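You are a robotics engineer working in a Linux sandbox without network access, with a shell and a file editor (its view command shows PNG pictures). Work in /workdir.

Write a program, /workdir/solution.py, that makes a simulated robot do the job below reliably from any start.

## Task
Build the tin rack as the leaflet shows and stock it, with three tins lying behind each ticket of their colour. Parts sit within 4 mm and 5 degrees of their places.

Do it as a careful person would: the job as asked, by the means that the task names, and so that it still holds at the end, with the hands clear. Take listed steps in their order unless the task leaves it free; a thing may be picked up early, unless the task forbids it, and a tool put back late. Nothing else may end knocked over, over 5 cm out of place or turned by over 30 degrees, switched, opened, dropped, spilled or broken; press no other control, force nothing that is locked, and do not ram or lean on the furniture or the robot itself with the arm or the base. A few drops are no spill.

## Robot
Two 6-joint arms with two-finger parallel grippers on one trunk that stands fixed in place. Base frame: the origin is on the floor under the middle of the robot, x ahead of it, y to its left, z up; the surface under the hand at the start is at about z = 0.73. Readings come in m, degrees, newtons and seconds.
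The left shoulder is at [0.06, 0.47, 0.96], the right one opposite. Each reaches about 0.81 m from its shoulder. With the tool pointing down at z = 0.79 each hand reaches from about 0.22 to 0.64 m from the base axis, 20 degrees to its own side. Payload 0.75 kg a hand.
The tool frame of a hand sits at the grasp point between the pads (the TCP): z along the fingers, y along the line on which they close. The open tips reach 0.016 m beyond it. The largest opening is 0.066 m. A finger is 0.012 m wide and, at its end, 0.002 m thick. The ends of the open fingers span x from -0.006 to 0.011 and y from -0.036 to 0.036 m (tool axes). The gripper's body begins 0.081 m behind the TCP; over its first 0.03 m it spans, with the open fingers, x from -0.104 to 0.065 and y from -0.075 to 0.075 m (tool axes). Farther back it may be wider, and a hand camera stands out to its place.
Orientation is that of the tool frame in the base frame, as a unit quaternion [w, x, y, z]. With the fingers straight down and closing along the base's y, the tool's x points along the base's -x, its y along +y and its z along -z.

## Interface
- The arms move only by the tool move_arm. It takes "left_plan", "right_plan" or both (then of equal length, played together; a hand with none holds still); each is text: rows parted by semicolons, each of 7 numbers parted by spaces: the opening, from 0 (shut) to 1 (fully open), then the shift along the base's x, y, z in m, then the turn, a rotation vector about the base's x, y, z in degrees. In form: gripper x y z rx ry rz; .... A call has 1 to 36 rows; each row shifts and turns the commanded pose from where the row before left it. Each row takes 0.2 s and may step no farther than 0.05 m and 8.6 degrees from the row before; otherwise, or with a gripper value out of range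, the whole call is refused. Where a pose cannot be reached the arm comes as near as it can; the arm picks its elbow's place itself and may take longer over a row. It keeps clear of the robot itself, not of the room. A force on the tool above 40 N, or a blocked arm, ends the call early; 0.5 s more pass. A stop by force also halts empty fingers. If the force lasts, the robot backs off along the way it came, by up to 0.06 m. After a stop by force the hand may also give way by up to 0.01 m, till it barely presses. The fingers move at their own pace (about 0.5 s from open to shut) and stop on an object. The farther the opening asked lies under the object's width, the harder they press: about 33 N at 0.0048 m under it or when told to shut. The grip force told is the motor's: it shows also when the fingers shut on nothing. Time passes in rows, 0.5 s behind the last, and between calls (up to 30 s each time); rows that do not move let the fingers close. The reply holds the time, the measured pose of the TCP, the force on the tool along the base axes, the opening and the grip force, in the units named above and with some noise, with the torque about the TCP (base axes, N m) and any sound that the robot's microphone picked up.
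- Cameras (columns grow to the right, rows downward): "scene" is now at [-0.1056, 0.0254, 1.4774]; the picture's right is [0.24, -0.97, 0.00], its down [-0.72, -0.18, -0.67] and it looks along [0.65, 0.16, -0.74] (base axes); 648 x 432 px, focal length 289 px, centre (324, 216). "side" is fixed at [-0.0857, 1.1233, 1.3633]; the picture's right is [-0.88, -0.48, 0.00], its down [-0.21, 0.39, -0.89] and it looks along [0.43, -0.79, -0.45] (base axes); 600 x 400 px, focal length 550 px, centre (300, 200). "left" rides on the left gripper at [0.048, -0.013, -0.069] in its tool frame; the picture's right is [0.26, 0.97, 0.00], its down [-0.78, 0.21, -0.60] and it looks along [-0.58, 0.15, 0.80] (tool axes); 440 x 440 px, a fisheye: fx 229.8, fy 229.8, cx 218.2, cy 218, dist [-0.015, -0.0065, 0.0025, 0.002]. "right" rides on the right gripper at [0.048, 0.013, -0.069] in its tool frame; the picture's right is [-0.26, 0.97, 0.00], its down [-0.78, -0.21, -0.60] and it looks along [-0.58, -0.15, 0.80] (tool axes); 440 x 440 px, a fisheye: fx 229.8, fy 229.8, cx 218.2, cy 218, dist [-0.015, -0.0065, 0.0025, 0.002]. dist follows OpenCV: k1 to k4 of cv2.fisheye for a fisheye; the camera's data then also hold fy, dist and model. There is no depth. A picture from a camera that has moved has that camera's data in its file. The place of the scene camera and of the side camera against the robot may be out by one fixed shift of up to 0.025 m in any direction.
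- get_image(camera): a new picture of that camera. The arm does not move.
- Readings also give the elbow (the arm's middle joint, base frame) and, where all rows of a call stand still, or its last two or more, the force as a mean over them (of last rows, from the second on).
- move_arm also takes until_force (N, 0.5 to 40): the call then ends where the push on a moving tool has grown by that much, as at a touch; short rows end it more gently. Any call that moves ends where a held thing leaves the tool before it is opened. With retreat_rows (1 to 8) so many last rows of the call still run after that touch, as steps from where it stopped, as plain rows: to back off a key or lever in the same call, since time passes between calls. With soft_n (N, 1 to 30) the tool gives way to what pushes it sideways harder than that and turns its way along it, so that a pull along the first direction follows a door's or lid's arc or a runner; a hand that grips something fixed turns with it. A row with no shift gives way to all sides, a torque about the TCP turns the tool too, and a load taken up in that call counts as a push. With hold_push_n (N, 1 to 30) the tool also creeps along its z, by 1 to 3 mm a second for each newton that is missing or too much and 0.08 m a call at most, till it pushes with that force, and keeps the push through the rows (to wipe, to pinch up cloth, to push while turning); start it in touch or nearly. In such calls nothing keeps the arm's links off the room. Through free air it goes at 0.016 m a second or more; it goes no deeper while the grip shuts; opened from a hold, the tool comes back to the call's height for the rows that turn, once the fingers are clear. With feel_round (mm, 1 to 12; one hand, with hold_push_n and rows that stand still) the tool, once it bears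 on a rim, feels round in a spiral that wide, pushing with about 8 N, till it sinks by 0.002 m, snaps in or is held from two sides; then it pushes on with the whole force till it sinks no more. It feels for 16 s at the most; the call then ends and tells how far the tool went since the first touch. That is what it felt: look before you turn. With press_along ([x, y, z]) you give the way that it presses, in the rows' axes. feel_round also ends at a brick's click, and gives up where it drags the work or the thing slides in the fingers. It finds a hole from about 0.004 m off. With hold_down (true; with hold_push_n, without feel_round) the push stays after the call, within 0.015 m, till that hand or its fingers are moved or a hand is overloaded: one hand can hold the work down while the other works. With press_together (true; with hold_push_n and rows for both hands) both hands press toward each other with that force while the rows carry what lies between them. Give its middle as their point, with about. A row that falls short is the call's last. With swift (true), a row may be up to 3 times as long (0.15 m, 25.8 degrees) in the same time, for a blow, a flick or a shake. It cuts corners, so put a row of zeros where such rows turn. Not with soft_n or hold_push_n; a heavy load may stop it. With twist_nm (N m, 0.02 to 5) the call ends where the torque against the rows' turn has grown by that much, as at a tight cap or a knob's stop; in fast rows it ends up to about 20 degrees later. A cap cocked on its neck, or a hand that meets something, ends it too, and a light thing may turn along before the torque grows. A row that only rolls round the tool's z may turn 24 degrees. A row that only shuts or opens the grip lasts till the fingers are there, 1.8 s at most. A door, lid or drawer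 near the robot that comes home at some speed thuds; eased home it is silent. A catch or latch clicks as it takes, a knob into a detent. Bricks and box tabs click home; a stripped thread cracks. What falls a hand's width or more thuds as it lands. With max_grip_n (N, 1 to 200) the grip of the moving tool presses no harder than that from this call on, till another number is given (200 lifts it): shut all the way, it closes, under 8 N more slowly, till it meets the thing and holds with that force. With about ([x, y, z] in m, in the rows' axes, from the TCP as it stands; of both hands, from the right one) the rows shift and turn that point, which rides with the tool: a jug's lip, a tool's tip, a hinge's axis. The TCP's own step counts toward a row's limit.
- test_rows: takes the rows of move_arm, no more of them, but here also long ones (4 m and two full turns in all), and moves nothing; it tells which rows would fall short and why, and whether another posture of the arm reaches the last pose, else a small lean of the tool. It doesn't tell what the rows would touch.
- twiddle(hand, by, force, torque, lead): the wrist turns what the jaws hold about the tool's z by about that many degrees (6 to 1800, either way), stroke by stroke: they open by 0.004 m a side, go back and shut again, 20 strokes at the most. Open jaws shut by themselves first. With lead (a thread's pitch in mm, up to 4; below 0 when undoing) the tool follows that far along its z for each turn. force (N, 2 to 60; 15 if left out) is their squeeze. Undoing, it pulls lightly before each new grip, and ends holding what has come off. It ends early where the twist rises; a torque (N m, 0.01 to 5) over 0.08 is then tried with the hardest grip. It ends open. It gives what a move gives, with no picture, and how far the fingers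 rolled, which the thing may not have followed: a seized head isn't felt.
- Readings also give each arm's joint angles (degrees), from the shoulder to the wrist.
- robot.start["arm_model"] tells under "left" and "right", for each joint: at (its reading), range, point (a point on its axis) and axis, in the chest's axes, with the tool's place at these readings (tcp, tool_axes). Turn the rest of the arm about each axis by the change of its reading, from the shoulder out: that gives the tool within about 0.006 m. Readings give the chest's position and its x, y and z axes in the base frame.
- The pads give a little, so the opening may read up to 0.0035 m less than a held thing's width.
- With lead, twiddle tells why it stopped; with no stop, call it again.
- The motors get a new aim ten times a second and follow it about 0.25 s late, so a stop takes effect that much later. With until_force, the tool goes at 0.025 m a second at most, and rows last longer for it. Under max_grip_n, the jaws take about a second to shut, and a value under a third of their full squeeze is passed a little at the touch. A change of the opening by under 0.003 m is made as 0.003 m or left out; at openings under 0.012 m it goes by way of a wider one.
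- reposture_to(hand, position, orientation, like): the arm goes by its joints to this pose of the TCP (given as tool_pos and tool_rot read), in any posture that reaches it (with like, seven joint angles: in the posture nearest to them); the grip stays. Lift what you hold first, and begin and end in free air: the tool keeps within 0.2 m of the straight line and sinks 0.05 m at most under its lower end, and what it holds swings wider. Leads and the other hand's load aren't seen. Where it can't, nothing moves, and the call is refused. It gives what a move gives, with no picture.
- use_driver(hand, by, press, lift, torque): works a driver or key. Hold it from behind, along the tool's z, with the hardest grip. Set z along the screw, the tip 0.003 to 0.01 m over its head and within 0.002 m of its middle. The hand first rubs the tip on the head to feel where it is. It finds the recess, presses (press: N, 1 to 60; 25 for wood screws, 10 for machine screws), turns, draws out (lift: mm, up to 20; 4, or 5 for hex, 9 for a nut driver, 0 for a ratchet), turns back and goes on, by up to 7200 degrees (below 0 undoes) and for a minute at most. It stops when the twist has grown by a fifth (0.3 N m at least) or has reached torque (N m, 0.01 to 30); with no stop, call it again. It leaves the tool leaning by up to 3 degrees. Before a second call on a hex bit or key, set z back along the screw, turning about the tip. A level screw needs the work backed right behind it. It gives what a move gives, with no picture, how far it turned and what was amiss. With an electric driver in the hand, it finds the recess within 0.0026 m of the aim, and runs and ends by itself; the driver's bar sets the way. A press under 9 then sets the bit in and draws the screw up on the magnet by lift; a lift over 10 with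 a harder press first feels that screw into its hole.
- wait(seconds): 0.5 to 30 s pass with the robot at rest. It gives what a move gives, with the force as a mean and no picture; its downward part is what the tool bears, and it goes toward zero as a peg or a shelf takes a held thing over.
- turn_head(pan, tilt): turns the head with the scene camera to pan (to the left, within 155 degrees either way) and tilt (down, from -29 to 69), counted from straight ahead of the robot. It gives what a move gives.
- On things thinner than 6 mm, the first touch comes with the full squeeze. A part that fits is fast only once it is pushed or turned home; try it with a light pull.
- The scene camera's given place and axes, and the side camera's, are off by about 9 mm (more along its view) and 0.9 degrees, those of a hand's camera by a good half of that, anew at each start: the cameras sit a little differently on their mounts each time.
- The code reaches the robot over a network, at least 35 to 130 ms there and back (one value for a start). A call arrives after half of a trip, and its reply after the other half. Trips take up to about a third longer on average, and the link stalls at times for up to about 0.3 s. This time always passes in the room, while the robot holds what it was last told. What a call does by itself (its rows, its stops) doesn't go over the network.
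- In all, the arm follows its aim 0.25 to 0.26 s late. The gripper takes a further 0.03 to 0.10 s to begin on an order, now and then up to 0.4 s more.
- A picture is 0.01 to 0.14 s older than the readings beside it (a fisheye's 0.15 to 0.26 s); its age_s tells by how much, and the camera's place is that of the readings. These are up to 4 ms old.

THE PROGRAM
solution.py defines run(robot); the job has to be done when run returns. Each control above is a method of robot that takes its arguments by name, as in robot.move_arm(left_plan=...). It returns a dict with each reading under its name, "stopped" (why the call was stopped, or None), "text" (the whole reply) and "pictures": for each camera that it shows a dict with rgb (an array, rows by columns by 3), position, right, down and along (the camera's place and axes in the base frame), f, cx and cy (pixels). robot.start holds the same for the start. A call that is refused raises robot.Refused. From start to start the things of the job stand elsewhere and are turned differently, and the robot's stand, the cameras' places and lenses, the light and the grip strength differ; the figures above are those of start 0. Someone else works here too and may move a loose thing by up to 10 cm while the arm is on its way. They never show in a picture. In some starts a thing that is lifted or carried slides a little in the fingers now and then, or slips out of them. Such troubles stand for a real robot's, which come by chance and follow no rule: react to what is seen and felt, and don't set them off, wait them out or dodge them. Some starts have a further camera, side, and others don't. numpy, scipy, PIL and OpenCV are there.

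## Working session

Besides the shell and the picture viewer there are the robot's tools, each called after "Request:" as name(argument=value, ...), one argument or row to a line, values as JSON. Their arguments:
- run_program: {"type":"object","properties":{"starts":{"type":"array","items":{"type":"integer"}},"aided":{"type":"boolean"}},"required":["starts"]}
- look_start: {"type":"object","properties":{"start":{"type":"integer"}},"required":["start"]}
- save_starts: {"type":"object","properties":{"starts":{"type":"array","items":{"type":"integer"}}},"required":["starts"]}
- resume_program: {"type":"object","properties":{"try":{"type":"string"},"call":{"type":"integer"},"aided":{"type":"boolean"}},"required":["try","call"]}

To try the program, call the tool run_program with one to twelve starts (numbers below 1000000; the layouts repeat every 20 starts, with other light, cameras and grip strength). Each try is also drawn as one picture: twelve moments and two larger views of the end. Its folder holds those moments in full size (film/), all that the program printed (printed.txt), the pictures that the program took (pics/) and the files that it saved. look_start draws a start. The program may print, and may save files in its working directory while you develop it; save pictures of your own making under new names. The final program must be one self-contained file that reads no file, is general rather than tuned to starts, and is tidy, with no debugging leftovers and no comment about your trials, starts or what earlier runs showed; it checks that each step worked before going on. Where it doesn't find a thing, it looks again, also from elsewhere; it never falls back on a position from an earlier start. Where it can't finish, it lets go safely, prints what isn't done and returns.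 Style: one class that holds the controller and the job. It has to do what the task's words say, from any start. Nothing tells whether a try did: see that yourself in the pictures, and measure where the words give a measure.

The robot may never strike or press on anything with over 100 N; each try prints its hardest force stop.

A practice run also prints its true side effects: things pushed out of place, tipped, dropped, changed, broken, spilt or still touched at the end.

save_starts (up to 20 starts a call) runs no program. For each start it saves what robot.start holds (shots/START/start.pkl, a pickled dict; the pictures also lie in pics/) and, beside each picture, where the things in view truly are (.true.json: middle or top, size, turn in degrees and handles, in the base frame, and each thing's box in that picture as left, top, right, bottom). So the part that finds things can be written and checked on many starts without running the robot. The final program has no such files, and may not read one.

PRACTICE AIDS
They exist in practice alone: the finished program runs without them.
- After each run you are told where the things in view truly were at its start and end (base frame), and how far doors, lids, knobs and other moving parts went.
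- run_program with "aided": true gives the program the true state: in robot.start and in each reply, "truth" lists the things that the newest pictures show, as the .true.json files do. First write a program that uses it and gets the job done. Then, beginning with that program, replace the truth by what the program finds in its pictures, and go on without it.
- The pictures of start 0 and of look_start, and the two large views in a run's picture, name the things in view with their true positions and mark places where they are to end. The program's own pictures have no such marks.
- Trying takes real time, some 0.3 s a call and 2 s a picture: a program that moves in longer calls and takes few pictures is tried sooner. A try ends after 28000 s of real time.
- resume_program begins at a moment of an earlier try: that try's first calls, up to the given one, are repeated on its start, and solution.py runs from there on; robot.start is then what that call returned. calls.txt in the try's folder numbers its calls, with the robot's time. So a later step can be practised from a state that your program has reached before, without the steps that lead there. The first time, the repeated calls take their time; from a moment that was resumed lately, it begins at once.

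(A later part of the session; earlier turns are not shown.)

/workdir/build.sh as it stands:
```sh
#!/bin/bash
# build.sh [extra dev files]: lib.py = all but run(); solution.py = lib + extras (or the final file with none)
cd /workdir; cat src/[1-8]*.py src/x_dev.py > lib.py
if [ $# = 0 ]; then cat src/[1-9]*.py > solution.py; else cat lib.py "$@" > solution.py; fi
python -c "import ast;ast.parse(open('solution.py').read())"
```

Request:
run_program(
  starts=[512,513,514,515,516,517,518,519,520,521,522,523],
)

```text
start 512: the program ran to its end; ended at 1304 s after 558 calls; force stops 0; side effects: none; picture: runs/020_start512/film.png
truly, at the start (base frame, m): tin rack base middle [0.514, 0.147, 0.738], turned -88.0 degrees; ramp middle [0.36, 0.467, 0.763], turned 180.0 degrees; tomato ticket middle [0.438, 0.327, 0.752], turned 0.0 degrees; small tomato puree tin middle [0.435, -0.167, 0.761], turned -87.0 degrees; small tomato puree tin middle [0.347, -0.081, 0.761], turned -87.0 degrees; small tomato puree tin middle [0.524, -0.253, 0.761], turned -87.0 degrees; ramp middle [0.438, 0.467, 0.763], turned 180.0 degrees; peas ticket middle [0.516, 0.327, 0.752], turned 0.0 degrees; small garden pea tin middle [0.356, -0.261, 0.761], turned -87.0 degrees; small garden pea tin middle [0.515, -0.073, 0.761], turned -87.0 degrees; small garden pea tin middle [0.431, -0.077, 0.761], turned -87.0 degrees; ramp middle [0.516, 0.467, 0.763], turned 180.0 degrees; milk ticket middle [0.36, 0.327, 0.752], turned 0.0 degrees; small milk tin middle [0.519, -0.163, 0.761], turned -87.0 degrees; small milk tin middle [0.44, -0.257, 0.761], turned -87.0 degrees; small milk tin middle [0.352, -0.171, 0.761], turned -87.0 degrees
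truly, at the end (base frame, m): tin rack base middle [0.514, 0.147, 0.738], turned -88.0 degrees; ramp middle [0.514, 0.229, 0.763], turned -88.0 degrees; tomato ticket middle [0.412, 0.226, 0.796], turned -88.0 degrees; small tomato puree tin middle [0.498, 0.228, 0.793], turned -88.0 degrees; small tomato puree tin middle [0.445, 0.226, 0.784], turned -88.0 degrees; small tomato puree tin middle [0.551, 0.231, 0.803], turned -88.0 degrees; ramp middle [0.516, 0.148, 0.763], turned -88.0 degrees; peas ticket middle [0.415, 0.145, 0.796], turned -88.0 degrees; small garden pea tin middle [0.501, 0.146, 0.793], turned -88.0 degrees; small garden pea tin middle [0.554, 0.148, 0.803], turned -88.0 degrees; small garden pea tin middle [0.448, 0.146, 0.784], turned -88.0 degrees; ramp middle [0.519, 0.066, 0.763], turned -88.0 degrees; milk ticket middle [0.417, 0.063, 0.796], turned -88.0 degrees; small milk tin middle [0.556, 0.068, 0.803], turned -88.0 degrees; small milk tin middle [0.45, 0.064, 0.784], turned -88.0 degrees; small milk tin middle [0.503, 0.065, 0.793], turned -88.0 degrees

start 513: the program ran to its end; ended at 1018 s after 468 calls; force stops 0; side effects: none; picture: runs/020_start513/film.png
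truly, at the start (base frame, m): tin rack base middle [0.477, 0.014, 0.738], turned -92.0 degrees; ramp middle [0.31, 0.367, 0.763], turned 180.0 degrees; tomato ticket middle [0.388, 0.227, 0.752], turned 0.0 degrees; small tomato puree tin middle [0.387, -0.295, 0.761], turned -91.0 degrees; small tomato puree tin middle [0.305, -0.203, 0.761], turned -91.0 degrees; small tomato puree tin middle [0.469, -0.387, 0.761], turned -91.0 degrees; ramp middle [0.388, 0.367, 0.763], turned 180.0 degrees; peas ticket middle [0.466, 0.227, 0.752], turned 0.0 degrees; small garden pea tin middle [0.301, -0.383, 0.761], turned -91.0 degrees; small garden pea tin middle [0.473, -0.207, 0.761], turned -91.0 degrees; small garden pea tin middle [0.389, -0.205, 0.761], turned -91.0 degrees; ramp middle [0.466, 0.367, 0.763], turned 180.0 degrees; milk ticket middle [0.31, 0.227, 0.752], turned 0.0 degrees; small milk tin middle [0.471, -0.297, 0.761], turned -91.0 degrees; small milk tin middle [0.385, -0.385, 0.761], turned -91.0 degrees; small milk tin middle [0.303, -0.293, 0.761], turned -91.0 degrees
truly, at the end (base frame, m): tin rack base middle [0.477, 0.015, 0.738], turned -92.0 degrees; ramp middle [0.481, 0.096, 0.763], turned -92.0 degrees; tomato ticket middle [0.38, 0.099, 0.796], turned -92.0 degrees; small tomato puree tin middle [0.466, 0.094, 0.793], turned -92.0 degrees; small tomato puree tin middle [0.519, 0.094, 0.803], turned -92.0 degrees; small tomato puree tin middle [0.413, 0.096, 0.784], turned -92.0 degrees; ramp middle [0.477, -0.067, 0.763], turned -92.0 degrees; peas ticket middle [0.377, 0.018, 0.796], turned -92.0 degrees; small garden pea tin middle [0.516, 0.01, 0.803], turned -92.0 degrees; small garden pea tin middle [0.463, 0.013, 0.793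], turned -92.0 degrees; small garden pea tin middle [0.41, 0.016, 0.784], turned -92.0 degrees; ramp middle [0.479, 0.014, 0.763], turned -92.0 degrees; milk ticket middle [0.375, -0.063, 0.796], turned -92.0 degrees; small milk tin middle [0.461, -0.066, 0.793], turned -92.0 degrees; small milk tin middle [0.408, -0.064, 0.784], turned -92.0 degrees; small milk tin middle [0.514, -0.069, 0.803], turned -92.0 degrees

start 514: the program ran to its end; ended at 990 s after 473 calls; force stops 0; side effects: none; picture: runs/020_start514/film.png
truly, at the start (base frame, m): tin rack base middle [0.483, 0.04, 0.738], turned -86.0 degrees; ramp middle [0.31, 0.367, 0.763], turned 180.0 degrees; tomato ticket middle [0.388, 0.227, 0.752], turned 0.0 degrees; small tomato puree tin middle [0.387, -0.271, 0.761], turned -88.0 degrees; small tomato puree tin middle [0.299, -0.185, 0.761], turned -88.0 degrees; small tomato puree tin middle [0.474, -0.358, 0.761], turned -88.0 degrees; ramp middle [0.388, 0.367, 0.763], turned 180.0 degrees; peas ticket middle [0.466, 0.227, 0.752], turned 0.0 degrees; small garden pea tin middle [0.306, -0.365, 0.761], turned -88.0 degrees; small garden pea tin middle [0.467, -0.178, 0.761], turned -88.0 degrees; small garden pea tin middle [0.383, -0.181, 0.761], turned -88.0 degrees; ramp middle [0.466, 0.367, 0.763], turned 180.0 degrees; milk ticket middle [0.31, 0.227, 0.752], turned 0.0 degrees; small milk tin middle [0.471, -0.268, 0.761], turned -88.0 degrees; small milk tin middle [0.39, -0.361, 0.761], turned -88.0 degrees; small milk tin middle [0.303, -0.275, 0.761], turned -88.0 degrees
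truly, at the end (base frame, m): tin rack base middle [0.483, 0.04, 0.738], turned -85.0 degrees; ramp middle [0.479, 0.121, 0.763], turned -86.0 degrees; tomato ticket middle [0.377, 0.113, 0.796], turned -86.0 degrees; small tomato puree tin middle [0.463, 0.121, 0.793], turned -86.0 degrees; small tomato puree tin middle [0.41, 0.118, 0.784], turned -86.0 degrees; small tomato puree tin middle [0.516, 0.125, 0.803], turned -86.0 degrees; ramp middle [0.492, -0.04, 0.763], turned -86.0 degrees; peas ticket middle [0.385, 0.033, 0.796], turned -85.0 degrees; small garden pea tin middle [0.47, 0.038, 0.793], turned -86.0 degrees; small garden pea tin middle [0.523, 0.041, 0.803], turned -86.0 degrees; small garden pea tin middle [0.417, 0.033, 0.784], turned -86.0 degrees; ramp middle [0.486, 0.041, 0.763], turned -86.0 degrees; milk ticket middle [0.391, -0.048, 0.796], turned -85.0 degrees; small milk tin middle [0.477, -0.043, 0.793], turned -86.0 degrees; small milk tin middle [0.424, -0.046, 0.784], turned -86.0 degrees; small milk tin middle [0.53, -0.038, 0.803], turned -86.0 degrees
Setback: something lies on the ticket

start 515: the program ran to its end; ended at 1093 s after 495 calls; force stops 0; side effects: none; picture: runs/020_start515/film.png
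truly, at the start (base frame, m): tin rack base middle [0.526, 0.031, 0.738], turned -91.0 degrees; ramp middle [0.36, 0.367, 0.763], turned 180.0 degrees; tomato ticket middle [0.438, 0.227, 0.752], turned 0.0 degrees; small tomato puree tin middle [0.429, -0.271, 0.761], turned -92.0 degrees; small tomato puree tin middle [0.349, -0.177, 0.761], turned -92.0 degrees; small tomato puree tin middle [0.509, -0.364, 0.761], turned -92.0 degrees; ramp middle [0.438, 0.367, 0.763], turned 180.0 degrees; peas ticket middle [0.516, 0.227, 0.752], turned 0.0 degrees; small garden pea tin middle [0.342, -0.357, 0.761], turned -92.0 degrees; small garden pea tin middle [0.517, -0.184, 0.761], turned -92.0 degrees; small garden pea tin middle [0.433, -0.181, 0.761], turned -92.0 degrees; ramp middle [0.516, 0.367, 0.763], turned 180.0 degrees; milk ticket middle [0.36, 0.227, 0.752], turned 0.0 degrees; small milk tin middle [0.513, -0.274, 0.761], turned -92.0 degrees; small milk tin middle [0.425, -0.361, 0.761], turned -92.0 degrees; small milk tin middle [0.345, -0.267, 0.761], turned -92.0 degrees
truly, at the end (base frame, m): tin rack base middle [0.511, 0.038, 0.738], turned -94.0 degrees; ramp middle [0.52, 0.118, 0.763], turned -94.0 degrees; tomato ticket middle [0.418, 0.125, 0.796], turned -94.0 degrees; small tomato puree tin middle [0.504, 0.119, 0.793], turned -94.0 degrees; small tomato puree tin middle [0.451, 0.123, 0.784], turned -94.0 degrees; small tomato puree tin middle [0.557, 0.115, 0.803], turned -94.0 degrees; ramp middle [0.507, -0.043, 0.763], turned -94.0 degrees; peas ticket middle [0.41, 0.046, 0.796], turned -94.0 degrees; small garden pea tin middle [0.497, 0.039, 0.793], turned -94.0 degrees; small garden pea tin middle [0.55, 0.035, 0.803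], turned -94.0 degrees; small garden pea tin middle [0.444, 0.042, 0.784], turned -94.0 degrees; ramp middle [0.513, 0.038, 0.763], turned -94.0 degrees; milk ticket middle [0.407, -0.035, 0.796], turned -94.0 degrees; small milk tin middle [0.492, -0.043, 0.793], turned -94.0 degrees; small milk tin middle [0.439, -0.04, 0.784], turned -94.0 degrees; small milk tin middle [0.545, -0.046, 0.803], turned -94.0 degrees

start 516: the program ran to its end; ended at 1110 s after 524 calls; force stops 0; side effects: none; picture: runs/020_start516/film.png
truly, at the start (base frame, m): tin rack base middle [0.537, 0.101, 0.738], turned -90.0 degrees; ramp middle [0.36, 0.417, 0.763], turned 180.0 degrees; tomato ticket middle [0.438, 0.277, 0.752], turned 0.0 degrees; small tomato puree tin middle [0.444, -0.215, 0.761], turned -90.0 degrees; small tomato puree tin middle [0.36, -0.125, 0.761], turned -90.0 degrees; small tomato puree tin middle [0.528, -0.305, 0.761], turned -90.0 degrees; ramp middle [0.438, 0.417, 0.763], turned 180.0 degrees; peas ticket middle [0.516, 0.277, 0.752], turned 0.0 degrees; small garden pea tin middle [0.36, -0.305, 0.761], turned -90.0 degrees; small garden pea tin middle [0.528, -0.125, 0.761], turned -90.0 degrees; small garden pea tin middle [0.444, -0.125, 0.761], turned -90.0 degrees; ramp middle [0.516, 0.417, 0.763], turned 180.0 degrees; milk ticket middle [0.36, 0.277, 0.752], turned 0.0 degrees; small milk tin middle [0.528, -0.215, 0.761], turned -90.0 degrees; small milk tin middle [0.444, -0.305, 0.761], turned -90.0 degrees; small milk tin middle [0.36, -0.215, 0.761], turned -90.0 degrees
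truly, at the end (base frame, m): tin rack base middle [0.505, 0.106, 0.738], turned -86.0 degrees; ramp middle [0.501, 0.187, 0.763], turned -86.0 degrees; tomato ticket middle [0.4, 0.179, 0.796], turned -86.0 degrees; small tomato puree tin middle [0.486, 0.186, 0.793], turned -86.0 degrees; small tomato puree tin middle [0.433, 0.182, 0.784], turned -86.0 degrees; small tomato puree tin middle [0.538, 0.191, 0.803], turned -86.0 degrees; ramp middle [0.513, 0.025, 0.763], turned -86.0 degrees; peas ticket middle [0.405, 0.099, 0.796], turned -86.0 degrees; small garden pea tin middle [0.438, 0.101, 0.784], turned -86.0 degrees; small garden pea tin middle [0.544, 0.111, 0.803], turned -86.0 degrees; small garden pea tin middle [0.491, 0.105, 0.793], turned -86.0 degrees; ramp middle [0.507, 0.106, 0.763], turned -86.0 degrees; milk ticket middle [0.411, 0.018, 0.796], turned -86.0 degrees; small milk tin middle [0.55, 0.028, 0.803], turned -86.0 degrees; small milk tin middle [0.498, 0.022, 0.793], turned -86.0 degrees; small milk tin middle [0.444, 0.021, 0.784], turned -86.0 degrees

start 517: the program ran to its end; ended at 1050 s after 477 calls; force stops 0; side effects: none; picture: runs/020_start517/film.png
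truly, at the start (base frame, m): tin rack base middle [0.488, 0.032, 0.738], turned -90.0 degrees; ramp middle [0.31, 0.367, 0.763], turned 180.0 degrees; tomato ticket middle [0.388, 0.227, 0.752], turned 0.0 degrees; small tomato puree tin middle [0.385, -0.288, 0.761], turned -91.0 degrees; small tomato puree tin middle [0.302, -0.196, 0.761], turned -91.0 degrees; small tomato puree tin middle [0.467, -0.38, 0.761], turned -91.0 degrees; ramp middle [0.388, 0.367, 0.763], turned 180.0 degrees; peas ticket middle [0.466, 0.227, 0.752], turned 0.0 degrees; small garden pea tin middle [0.299, -0.376, 0.761], turned -91.0 degrees; small garden pea tin middle [0.47, -0.2, 0.761], turned -91.0 degrees; small garden pea tin middle [0.386, -0.198, 0.761], turned -91.0 degrees; ramp middle [0.466, 0.367, 0.763], turned 180.0 degrees; milk ticket middle [0.31, 0.227, 0.752], turned 0.0 degrees; small milk tin middle [0.469, -0.29, 0.761], turned -91.0 degrees; small milk tin middle [0.383, -0.378, 0.761], turned -91.0 degrees; small milk tin middle [0.301, -0.286, 0.761], turned -91.0 degrees
truly, at the end (base frame, m): tin rack base middle [0.488, 0.032, 0.738], turned -90.0 degrees; ramp middle [0.49, -0.048, 0.763], turned -90.0 degrees; tomato ticket middle [0.388, 0.114, 0.796], turned -90.0 degrees; small tomato puree tin middle [0.475, 0.114, 0.793], turned -90.0 degrees; small tomato puree tin middle [0.422, 0.114, 0.784], turned -90.0 degrees; small tomato puree tin middle [0.528, 0.113, 0.803], turned -90.0 degrees; ramp middle [0.49, 0.114, 0.763], turned -90.0 degrees; peas ticket middle [0.389, 0.033, 0.796], turned -90.0 degrees; small garden pea tin middle [0.528, 0.035, 0.803], turned -90.0 degrees; small garden pea tin middle [0.474, 0.034, 0.793],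 turned -90.0 degrees; small garden pea tin middle [0.421, 0.035, 0.784], turned -90.0 degrees; ramp middle [0.49, 0.033, 0.763], turned -90.0 degrees; milk ticket middle [0.389, -0.049, 0.796], turned -90.0 degrees; small milk tin middle [0.475, -0.047, 0.793], turned -90.0 degrees; small milk tin middle [0.422, -0.047, 0.784], turned -90.0 degrees; small milk tin middle [0.528, -0.05, 0.803], turned -90.0 degrees

start 518: the program ran to its end; ended at 921 s after 447 calls; force stops 0; side effects: none; picture: runs/020_start518/film.png
truly, at the start (base frame, m): tin rack base middle [0.435, 0.039, 0.738], turned -91.0 degrees; ramp middle [0.31, 0.367, 0.763], turned 180.0 degrees; tomato ticket middle [0.388, 0.227, 0.752], turned 0.0 degrees; small tomato puree tin middle [0.393, -0.28, 0.761], turned -90.0 degrees; small tomato puree tin middle [0.309, -0.189, 0.761], turned -90.0 degrees; small tomato puree tin middle [0.476, -0.37, 0.761], turned -90.0 degrees; ramp middle [0.388, 0.367, 0.763], turned 180.0 degrees; peas ticket middle [0.466, 0.227, 0.752], turned 0.0 degrees; small garden pea tin middle [0.308, -0.369, 0.761], turned -90.0 degrees; small garden pea tin middle [0.477, -0.191, 0.761], turned -90.0 degrees; small garden pea tin middle [0.393, -0.19, 0.761], turned -90.0 degrees; ramp middle [0.466, 0.367, 0.763], turned 180.0 degrees; milk ticket middle [0.31, 0.227, 0.752], turned 0.0 degrees; small milk tin middle [0.477, -0.28, 0.761], turned -90.0 degrees; small milk tin middle [0.392, -0.37, 0.761], turned -90.0 degrees; small milk tin middle [0.309, -0.279, 0.761], turned -90.0 degrees
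truly, at the end (base frame, m): tin rack base middle [0.435, 0.039, 0.738], turned -91.0 degrees; ramp middle [0.435, -0.042, 0.763], turned -91.0 degrees; tomato ticket middle [0.339, 0.122, 0.796], turned -91.0 degrees; small tomato puree tin middle [0.477, 0.117, 0.803], turned -91.0 degrees; small tomato puree tin middle [0.424, 0.12, 0.793], turned -91.0 degrees; small tomato puree tin middle [0.371, 0.121, 0.784], turned -91.0 degrees; ramp middle [0.44, 0.12, 0.763], turned -91.0 degrees; peas ticket middle [0.336, 0.042, 0.796], turned -91.0 degrees; small garden pea tin middle [0.474, 0.038, 0.803], turned -91.0 degrees; small garden pea tin middle [0.421, 0.039, 0.793], turned -91.0 degrees; small garden pea tin middle [0.369, 0.041, 0.784], turned -91.0 degrees; ramp middle [0.437, 0.039, 0.763], turned -91.0 degrees; milk ticket middle [0.334, -0.04, 0.796], turned -91.0 degrees; small milk tin middle [0.473, -0.045, 0.803], turned -91.0 degrees; small milk tin middle [0.42, -0.042, 0.793], turned -91.0 degrees; small milk tin middle [0.367, -0.04, 0.784], turned -91.0 degrees

start 519: the program ran to its end; ended at 922 s after 442 calls; force stops 0; side effects: none; picture: runs/020_start519/film.png
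truly, at the start (base frame, m): tin rack base middle [0.447, 0.04, 0.738], turned -92.0 degrees; ramp middle [0.31, 0.367, 0.763], turned 180.0 degrees; tomato ticket middle [0.388, 0.227, 0.752], turned 0.0 degrees; small tomato puree tin middle [0.379, -0.265, 0.761], turned -92.0 degrees; small tomato puree tin middle [0.299, -0.172, 0.761], turned -92.0 degrees; small tomato puree tin middle [0.459, -0.359, 0.761], turned -92.0 degrees; ramp middle [0.388, 0.367, 0.763], turned 180.0 degrees; peas ticket middle [0.466, 0.227, 0.752], turned 0.0 degrees; small garden pea tin middle [0.291, -0.352, 0.761], turned -92.0 degrees; small garden pea tin middle [0.467, -0.179, 0.761], turned -92.0 degrees; small garden pea tin middle [0.383, -0.176, 0.761], turned -92.0 degrees; ramp middle [0.466, 0.367, 0.763], turned 180.0 degrees; milk ticket middle [0.31, 0.227, 0.752], turned 0.0 degrees; small milk tin middle [0.463, -0.269, 0.761], turned -92.0 degrees; small milk tin middle [0.375, -0.355, 0.761], turned -92.0 degrees; small milk tin middle [0.295, -0.262, 0.761], turned -92.0 degrees
truly, at the end (base frame, m): tin rack base middle [0.447, 0.04, 0.738], turned -92.0 degrees; ramp middle [0.447, -0.041, 0.763], turned -92.0 degrees; tomato ticket middle [0.35, 0.124, 0.796], turned -92.0 degrees; small tomato puree tin middle [0.489, 0.12, 0.803], turned -92.0 degrees; small tomato puree tin middle [0.436, 0.124, 0.793], turned -92.0 degrees; small tomato puree tin middle [0.382, 0.121, 0.784], turned -92.0 degrees; ramp middle [0.451, 0.121, 0.763], turned -92.0 degrees; peas ticket middle [0.348, 0.044, 0.796], turned -92.0 degrees; small garden pea tin middle [0.486, 0.035, 0.803], turned -92.0 degrees; small garden pea tin middle [0.433, 0.039, 0.793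], turned -92.0 degrees; small garden pea tin middle [0.38, 0.042, 0.784], turned -92.0 degrees; ramp middle [0.449, 0.04, 0.763], turned -92.0 degrees; milk ticket middle [0.346, -0.038, 0.796], turned -92.0 degrees; small milk tin middle [0.484, -0.043, 0.803], turned -92.0 degrees; small milk tin middle [0.431, -0.041, 0.793], turned -92.0 degrees; small milk tin middle [0.378, -0.04, 0.784], turned -92.0 degrees

start 520: the program ran to its end; ended at 1166 s after 364 calls; force stops 0; side effects: none; picture: runs/020_start520/film.png
truly, at the start (base frame, m): tin rack base middle [0.511, 0.097, 0.738], turned -92.0 degrees; ramp middle [0.36, 0.417, 0.763], turned 180.0 degrees; tomato ticket middle [0.438, 0.277, 0.752], turned 0.0 degrees; small tomato puree tin middle [0.437, -0.211, 0.761], turned -92.0 degrees; small tomato puree tin middle [0.356, -0.118, 0.761], turned -92.0 degrees; small tomato puree tin middle [0.518, -0.304, 0.761], turned -92.0 degrees; ramp middle [0.438, 0.417, 0.763], turned 180.0 degrees; peas ticket middle [0.516, 0.277, 0.752], turned 0.0 degrees; small garden pea tin middle [0.35, -0.298, 0.761], turned -92.0 degrees; small garden pea tin middle [0.524, -0.124, 0.761], turned -92.0 degrees; small garden pea tin middle [0.44, -0.121, 0.761], turned -92.0 degrees; ramp middle [0.516, 0.417, 0.763], turned 180.0 degrees; milk ticket middle [0.36, 0.277, 0.752], turned 0.0 degrees; small milk tin middle [0.521, -0.214, 0.761], turned -92.0 degrees; small milk tin middle [0.434, -0.301, 0.761], turned -92.0 degrees; small milk tin middle [0.353, -0.208, 0.761], turned -92.0 degrees
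truly, at the end (base frame, m): tin rack base middle [0.511, 0.097, 0.738], turned -92.0 degrees; ramp middle [0.516, 0.178, 0.763], turned -92.0 degrees; tomato ticket middle [0.415, 0.182, 0.796], turned -92.0 degrees; small tomato puree tin middle [0.437, -0.211, 0.761], turned -92.0 degrees; small tomato puree tin middle [0.356, -0.118, 0.761], turned -92.0 degrees; small tomato puree tin middle [0.518, -0.304, 0.761], turned -92.0 degrees; ramp middle [0.51, 0.016, 0.763], turned -92.0 degrees; peas ticket middle [0.413, 0.1, 0.796], turned -92.0 degrees; small garden pea tin middle [0.35, -0.298, 0.761], turned -92.0 degrees; small garden pea tin middle [0.524, -0.124, 0.761], turned -92.0 degrees; small garden pea tin middle [0.44, -0.121, 0.761], turned -92.0 degrees; ramp middle [0.514, 0.097, 0.763], turned -92.0 degrees; milk ticket middle [0.409, 0.02, 0.796], turned -92.0 degrees; small milk tin middle [0.521, -0.214, 0.761], turned -92.0 degrees; small milk tin middle [0.434, -0.301, 0.761], turned -92.0 degrees; small milk tin middle [0.353, -0.208, 0.761], turned -92.0 degrees
Setback: the ticket is not to be found
Setback: something lies on the ticket
Setback: no hand can bring the ticket to its place
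Stopped: no ticket is left for an empty place
Not done: 1 x red ticket
Not done: 1 x red tin
Not done: 1 x green tin
Not done: 1 x blue tin
Not done: 1 x red tin
Not done: 1 x green tin
Not done: 1 x blue tin
Not done: 1 x red tin
Not done: 1 x green tin
Not done: 1 x blue tin

start 521: the program ran to its end; ended at 851 s after 426 calls; force stops 0; side effects: none; picture: runs/020_start521/film.png
truly, at the start (base frame, m): tin rack base middle [0.437, 0.041, 0.738], turned -86.0 degrees; ramp middle [0.31, 0.367, 0.763], turned 180.0 degrees; tomato ticket middle [0.388, 0.227, 0.752], turned 0.0 degrees; small tomato puree tin middle [0.386, -0.292, 0.761], turned -92.0 degrees; small tomato puree tin middle [0.306, -0.199, 0.761], turned -92.0 degrees; small tomato puree tin middle [0.467, -0.385, 0.761], turned -92.0 degrees; ramp middle [0.388, 0.367, 0.763], turned 180.0 degrees; peas ticket middle [0.466, 0.227, 0.752], turned 0.0 degrees; small garden pea tin middle [0.299, -0.379, 0.761], turned -92.0 degrees; small garden pea tin middle [0.474, -0.205, 0.761], turned -92.0 degrees; small garden pea tin middle [0.39, -0.202, 0.761], turned -92.0 degrees; ramp middle [0.466, 0.367, 0.763], turned 180.0 degrees; milk ticket middle [0.31, 0.227, 0.752], turned 0.0 degrees; small milk tin middle [0.47, -0.295, 0.761], turned -92.0 degrees; small milk tin middle [0.383, -0.382, 0.761], turned -92.0 degrees; small milk tin middle [0.302, -0.289, 0.761], turned -92.0 degrees
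truly, at the end (base frame, m): tin rack base middle [0.437, 0.041, 0.738], turned -86.0 degrees; ramp middle [0.434, 0.123, 0.763], turned -86.0 degrees; tomato ticket middle [0.332, 0.116, 0.796], turned -86.0 degrees; small tomato puree tin middle [0.418, 0.121, 0.793], turned -86.0 degrees; small tomato puree tin middle [0.471, 0.126, 0.803], turned -87.0 degrees; small tomato puree tin middle [0.365, 0.117, 0.784], turned -86.0 degrees; ramp middle [0.444, -0.039, 0.763], turned -86.0 degrees; peas ticket middle [0.338, 0.035, 0.796], turned -86.0 degrees; small garden pea tin middle [0.476, 0.043, 0.803], turned -86.0 degrees; small garden pea tin middle [0.424, 0.04, 0.793], turned -86.0 degrees; small garden pea tin middle [0.371, 0.037, 0.784], turned -86.0 degrees; ramp middle [0.439, 0.042, 0.763], turned -86.0 degrees; milk ticket middle [0.342, -0.045, 0.796], turned -86.0 degrees; small milk tin middle [0.481, -0.037, 0.803], turned -86.0 degrees; small milk tin middle [0.428, -0.041, 0.793], turned -86.0 degrees; small milk tin middle [0.376, -0.045, 0.784], turned -86.0 degrees

start 522: the program ran to its end; ended at 1051 s after 478 calls; force stops 0; side effects: none; picture: runs/020_start522/film.png
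truly, at the start (base frame, m): tin rack base middle [0.544, 0.149, 0.738], turned -90.0 degrees; ramp middle [0.36, 0.467, 0.763], turned 180.0 degrees; tomato ticket middle [0.438, 0.327, 0.752], turned 0.0 degrees; small tomato puree tin middle [0.438, -0.16, 0.761], turned -92.0 degrees; small tomato puree tin middle [0.358, -0.067, 0.761], turned -92.0 degrees; small tomato puree tin middle [0.519, -0.254, 0.761], turned -92.0 degrees; ramp middle [0.438, 0.467, 0.763], turned 180.0 degrees; peas ticket middle [0.516, 0.327, 0.752], turned 0.0 degrees; small garden pea tin middle [0.351, -0.247, 0.761], turned -92.0 degrees; small garden pea tin middle [0.526, -0.074, 0.761], turned -92.0 degrees; small garden pea tin middle [0.442, -0.071, 0.761], turned -92.0 degrees; ramp middle [0.516, 0.467, 0.763], turned 180.0 degrees; milk ticket middle [0.36, 0.327, 0.752], turned 0.0 degrees; small milk tin middle [0.522, -0.164, 0.761], turned -92.0 degrees; small milk tin middle [0.435, -0.25, 0.761], turned -92.0 degrees; small milk tin middle [0.354, -0.157, 0.761], turned -92.0 degrees
truly, at the end (base frame, m): tin rack base middle [0.51, 0.152, 0.738], turned -86.0 degrees; ramp middle [0.506, 0.233, 0.763], turned -86.0 degrees; tomato ticket middle [0.405, 0.226, 0.796], turned -86.0 degrees; small tomato puree tin middle [0.438, 0.229, 0.784], turned -86.0 degrees; small tomato puree tin middle [0.39, -0.06, 0.763], turned -92.0 degrees; small tomato puree tin middle [0.491, 0.232, 0.793], turned -86.0 degrees; ramp middle [0.512, 0.153, 0.763], turned -86.0 degrees; peas ticket middle [0.411, 0.146, 0.796], turned -86.0 degrees; small garden pea tin middle [0.444, 0.148, 0.784], turned -86.0 degrees; small garden pea tin middle [0.497, 0.153, 0.794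], turned -87.0 degrees; small garden pea tin middle [0.444, -0.071, 0.762], turned -92.0 degrees; ramp middle [0.518, 0.071, 0.763], turned -86.0 degrees; milk ticket middle [0.416, 0.065, 0.796], turned -86.0 degrees; small milk tin middle [0.522, -0.164, 0.761], turned -92.0 degrees; small milk tin middle [0.502, 0.072, 0.793], turned -86.0 degrees; small milk tin middle [0.45, 0.066, 0.784], turned -86.0 degrees
Setback: no hand can bring the tin to its place
Setback: no hand can bring the tin to its place
Setback: no hand can bring the tin to its place
Stopped: no tin is left for an empty place
Not done: 1 x red tin
Not done: 1 x green tin
Not done: 1 x blue tin

start 523: the program ran to its end; ended at 935 s after 464 calls; force stops 0; side effects: none; picture: runs/020_start523/film.png
truly, at the start (base frame, m): tin rack base middle [0.482, 0.048, 0.738], turned -92.0 degrees; ramp middle [0.31, 0.367, 0.763], turned 180.0 degrees; tomato ticket middle [0.388, 0.227, 0.752], turned 0.0 degrees; small tomato puree tin middle [0.385, -0.261, 0.761], turned -90.0 degrees; small tomato puree tin middle [0.302, -0.171, 0.761], turned -90.0 degrees; small tomato puree tin middle [0.468, -0.352, 0.761], turned -90.0 degrees; ramp middle [0.388, 0.367, 0.763], turned 180.0 degrees; peas ticket middle [0.466, 0.227, 0.752], turned 0.0 degrees; small garden pea tin middle [0.3, -0.351, 0.761], turned -90.0 degrees; small garden pea tin middle [0.47, -0.172, 0.761], turned -90.0 degrees; small garden pea tin middle [0.386, -0.171, 0.761], turned -90.0 degrees; ramp middle [0.466, 0.367, 0.763], turned 180.0 degrees; milk ticket middle [0.31, 0.227, 0.752], turned 0.0 degrees; small milk tin middle [0.469, -0.262, 0.761], turned -90.0 degrees; small milk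 tin middle [0.384, -0.351, 0.761], turned -90.0 degrees; small milk tin middle [0.301, -0.261, 0.761], turned -90.0 degrees
truly, at the end (base frame, m): tin rack base middle [0.482, 0.048, 0.738], turned -92.0 degrees; ramp middle [0.481, -0.032, 0.763], turned -92.0 degrees; tomato ticket middle [0.384, 0.132, 0.796], turned -92.0 degrees; small tomato puree tin middle [0.471, 0.13, 0.793], turned -92.0 degrees; small tomato puree tin middle [0.418, 0.134, 0.784], turned -92.0 degrees; small tomato puree tin middle [0.524, 0.129, 0.803], turned -92.0 degrees; ramp middle [0.487, 0.129, 0.763], turned -92.0 degrees; peas ticket middle [0.383, 0.052, 0.796], turned -92.0 degrees; small garden pea tin middle [0.469, 0.047, 0.793], turned -92.0 degrees; small garden pea tin middle [0.522, 0.046, 0.803], turned -92.0 degrees; small garden pea tin middle [0.416, 0.048, 0.784], turned -92.0 degrees; ramp middle [0.484, 0.048, 0.763], turned -92.0 degrees; milk ticket middle [0.38, -0.029, 0.796], turned -92.0 degrees; small milk tin middle [0.466, -0.033, 0.793], turned -92.0 degrees; small milk tin middle [0.413, -0.033, 0.784], turned -92.0 degrees; small milk tin middle [0.519, -0.034, 0.803], turned -92.0 degrees
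```

```bash
cd /workdir; cp solution.py solution_020_final.py; ls runs/020_start520 | head; ls runs/020_start520/pics | head -8; ls runs/020_start520/pics | wc -l; sed -n 250,262p runs/020_start520/calls.txt | cut -c1-200; cat t_replay.py; cat mkresume.py; cat runs/020_start520/pics/$(ls runs/020_start520/pics | grep json | tail -1) | head -c 900
```

```text
calls.txt
film
film.png
pics
printed.txt
solution.py
000_left.json
000_left.png
000_right.json
000_right.png
000_scene.json
000_scene.png
000_side.json
000_side.png
294
250 521.3 s move_arm
251 521.4 s get_image
252 521.7 s get_image
253 526.8 s move_arm
254 526.9 s get_image
255 529.3 s move_arm
256 530.3 s move_arm
257 531.9 s move_arm
258 531.9 s get_image
259 537.2 s move_arm
260 537.3 s get_image
261 540.1 s move_arm
262 541.7 s move_arm
"""t_replay.py RUN... : replays study() on recorded looks, lists where a wide fit was taken"""
import sys,glob,time
from show import *
class R(Dev):
    def fit(s,view,names):
        m=RackBuilder.fit(s,view,names);s.trace.append(overall(m));return m
    def fit_widely(s,view,name,names,plain,gain):
        s.trace=[];old=s.frames[name].local;m=RackBuilder.fit_widely(s,view,name,names,plain,gain)
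        s.tries+=len(s.trace)>1
        if overall(m)!=s.trace[0]: print(s.tag,name,'held' if s.holder(name) else 'family' if plain<0.5 else 'single',' '.join('%d/%.2f'%t for t in s.trace),lib.fmt(to_step(inv(old)@s.frames[name].local)),flush=True)
        return m
for run in sys.argv[1:]:
    tries=0;t=time.time();calls=sorted(int(f.split('_')[-1][:-4]) for f in glob.glob('runs/%s/look_*.pkl'%run))
    for c in calls:
        d,v=get(run,c);b=builder(d['before']);b.__class__=R;b.tag='%s %d %s'%(run,c,d['camera'][0]);b.tries=0
        RackBuilder.study(b,v,d['single']);tries+=b.tries
    print(run,'looks',len(calls),'retries',tries,'%.0fs'%(time.time()-t))
import sys,base64,zlib,subprocess
run,call,kinds=sys.argv[1],int(sys.argv[2]),sys.argv[3].split(',')
blob=base64.b64encode(zlib.compress(open('runs/%s/state_%d.pkl'%(run,call),'rb').read()))
open('src/x_resume.py','w').write('''

import base64, zlib
BLOB = %r


def run(robot):
    b = Dev.__new__(Dev)
    b.robot = Counted(robot, %d); b.moves = []; b.notes = []; b.pics = 0; b.t0 = time.process_time(); b.out = open('dev.txt', 'w', buffering=1)
    b.restore(pickle.loads(zlib.decompress(base64.b64decode(BLOB))))
    b.grasps = {kind: make_grasps(shape) for kind, shape in SHAPES.items() if hasattr(shape, "pads")}
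    try:
        for kind, places, colour in b.steps():
            if kind in %r:
                b.fill(kind, places, colour)
        b.check_rack()
        print('all done')
    except RuntimeError as e:
        print('gave up:', e); b.say('GAVE UP', e)
        for c in ('left', 'right', 'scene'): b.look(c)
    finally:
        b.leave(); b.finish()
'''%(blob,call,kinds))
subprocess.run(['./build.sh','src/x_resume.py'])
{"position": [0.3055, 0.1648, 0.9172], "right": [-0.3537, 0.9253, -0.1368], "down": [0.374, 0.274, 0.886], "along": [0.8573, 0.2622, -0.443], "f": 229.8, "cx": 218.2, "cy": 218.0, "fy": 229.8, "dist": [-0.015, -0.0065, 0.0025, 0.002], "model": "fisheye", "age_s": 0.181}
```

View /workdir/runs/020_start522/film.png

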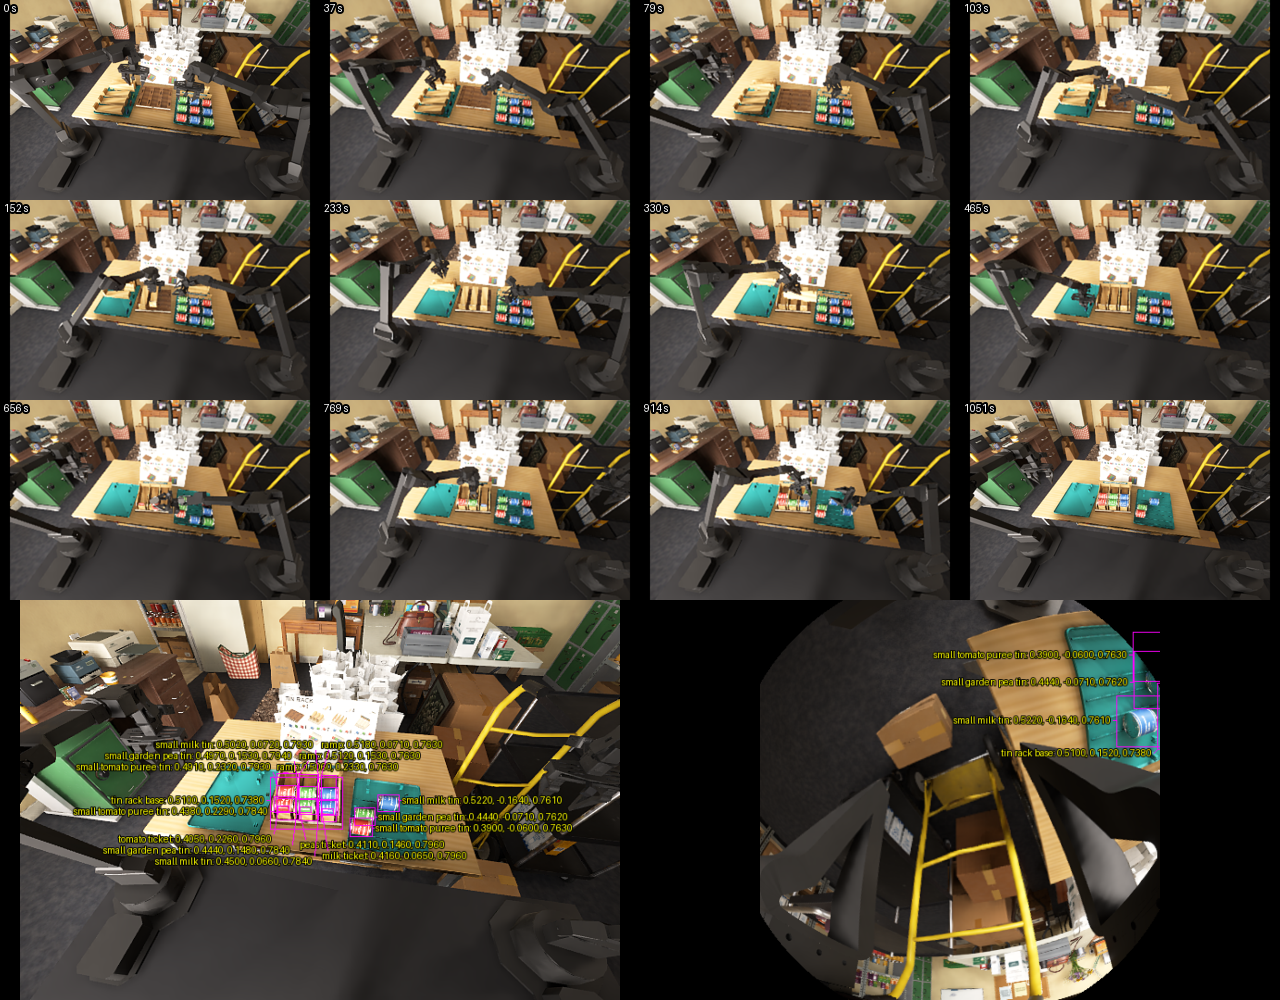

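```bash
cd /workdir; cat > t_pics.py <<'E'
import sys,glob,cv2,numpy as np
run,a,b=sys.argv[1],int(sys.argv[2]),int(sys.argv[3]);step=int(sys.argv[4]) if len(sys.argv)>4 else 1
fs=[f for f in sorted(glob.glob('runs/%s/pics/*.png'%run)) if a<=int(f.split('/')[-1].split('_')[0])<=b and 'scene' not in f and 'side' not in f][::step]
T=[]
for f in fs:
    im=cv2.resize(cv2.imread(f),(440,440));cv2.putText(im,f.split('/')[-1][:-4],(3,16),0,0.55,(255,255,255),2);T.append(im)
while len(T)%4:T.append(T[0]*0)
cv2.imwrite('v/s.png',np.vstack([np.hstack(T[i:i+4]) for i in range(0,len(T),4)]))
print(len(fs))
E
ls runs/020_start520/pics | grep png | tr '\n' ' ' | cut -c1-2600; echo; awk '{t=$2; if (t-p>12) print p, $0; p=t}' runs/020_start520/calls.txt | head -20; awk '{t=$2; if (t-p>12) print p, $0; p=t}' runs/020_start514/calls.txt | head;  awk '{t=$2; if (t-p>12) print p, $0; p=t}' runs/020_start522/calls.txt | head -20
```

```text
000_left.png 000_right.png 000_scene.png 000_side.png 004_scene.png 007_left.png 009_left.png 012_left.png 014_left.png 017_left.png 020_right.png 022_right.png 025_right.png 027_right.png 030_right.png 033_left.png 038_left.png 042_left.png 046_right.png 047_left.png 054_right.png 055_left.png 058_left.png 062_left.png 065_left.png 068_right.png 069_left.png 077_right.png 078_left.png 081_left.png 085_left.png 090_left.png 093_right.png 094_left.png 101_right.png 102_left.png 105_left.png 109_left.png 113_left.png 117_right.png 118_left.png 124_right.png 125_left.png 130_left.png 134_left.png 139_left.png 142_right.png 143_left.png 150_right.png 151_left.png 154_left.png 158_left.png 160_left.png 164_right.png 165_left.png 171_right.png 172_left.png 175_right.png 179_right.png 181_right.png 183_left.png 189_right.png 194_left.png 197_right.png 198_left.png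 200_right.png 201_left.png 204_right.png 205_left.png 211_right.png 212_left.png 215_right.png 219_right.png 222_right.png 225_left.png 230_right.png 235_left.png 238_right.png 239_left.png 246_right.png 247_left.png 251_left.png 255_left.png 260_left.png 263_right.png 264_left.png 270_right.png 271_left.png 273_left.png 278_left.png 280_left.png 283_right.png 284_left.png 290_right.png 291_left.png 294_left.png 298_left.png 300_left.png 303_right.png 304_left.png 310_right.png 311_left.png 315_left.png 317_left.png 320_left.png 322_left.png 324_left.png 327_left.png 329_left.png 331_left.png 334_left.png 336_left.png 338_left.png 341_left.png 343_left.png 345_left.png 348_left.png 350_left.png 352_left.png 355_left.png 357_left.png 359_left.png 361_right.png 364_right.png 366_right.png 368_right.png 370_left.png 373_left.png 375_left.png 377_left.png 379_right.png 381_right.png 384_right.png 386_right.png 388_right.png 390_right.png 393_right.png 395_right.png 397_right.png 399_left.png 401_left.png 404_left.png 406_left.png 408_left.png 410_left.png 413_left.png 415_left.png 

559.9 275 572.1 s move_arm
572.1 277 586.9 s move_arm
598.3 281 614.9 s move_arm
615.0 283 632.0 s move_arm
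632.0 285 644.9 s move_arm
644.9 287 660.8 s move_arm
660.9 289 677.4 s move_arm
677.4 291 689.5 s move_arm
689.5 293 706.7 s move_arm
706.8 295 719.9 s move_arm
719.9 297 737.9 s move_arm
738.0 299 756.0 s move_arm
766.8 303 782.6 s move_arm
782.6 305 798.9 s move_arm
798.9 307 812.1 s move_arm
812.1 309 828.1 s move_arm
851.7 315 864.3 s move_arm
864.3 317 876.7 s move_arm
876.7 319 889.2 s move_arm
889.3 321 903.1 s move_arm
541.6 268 554.1 s move_arm
554.2 270 572.2 s move_arm
575.2 300 587.8 s move_arm
587.8 302 605.8 s move_arm
605.9 304 619.8 s move_arm
619.9 306 643.6 s move_arm
1017.5 476 1030.9 s move_arm
1030.9 478 1050.6 s move_arm
```

```bash
cd /workdir; python t_pics.py 020_start520 298 322; cp v/s.png v/s1.png; ls runs/020_start514/pics | grep png | awk -F_ '$1>255 && $1<375' | tr '\n' ' '; echo; ls runs/020_start522/pics | grep png | awk -F_ '$1>490' | tr '\n' ' '
```

```text
10
256_left.png 263_right.png 264_left.png 266_left.png 270_left.png 272_left.png 276_right.png 277_left.png 283_right.png 284_left.png 286_left.png 290_left.png 293_left.png 296_right.png 297_left.png 303_right.png 304_left.png 307_left.png 310_left.png 312_left.png 317_left.png 320_left.png 323_right.png 324_left.png 330_right.png 331_left.png 333_right.png 338_right.png 340_right.png 343_left.png 344_right.png 350_left.png 351_right.png 354_right.png 358_right.png 360_right.png 363_left.png 364_right.png 370_left.png 371_right.png 373_right.png 
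493_right.png 494_left.png 496_right.png 500_right.png 502_right.png 505_left.png 510_right.png 512_left.png 516_right.png 517_left.png 523_right.png 524_left.png 527_right.png 530_right.png 
```

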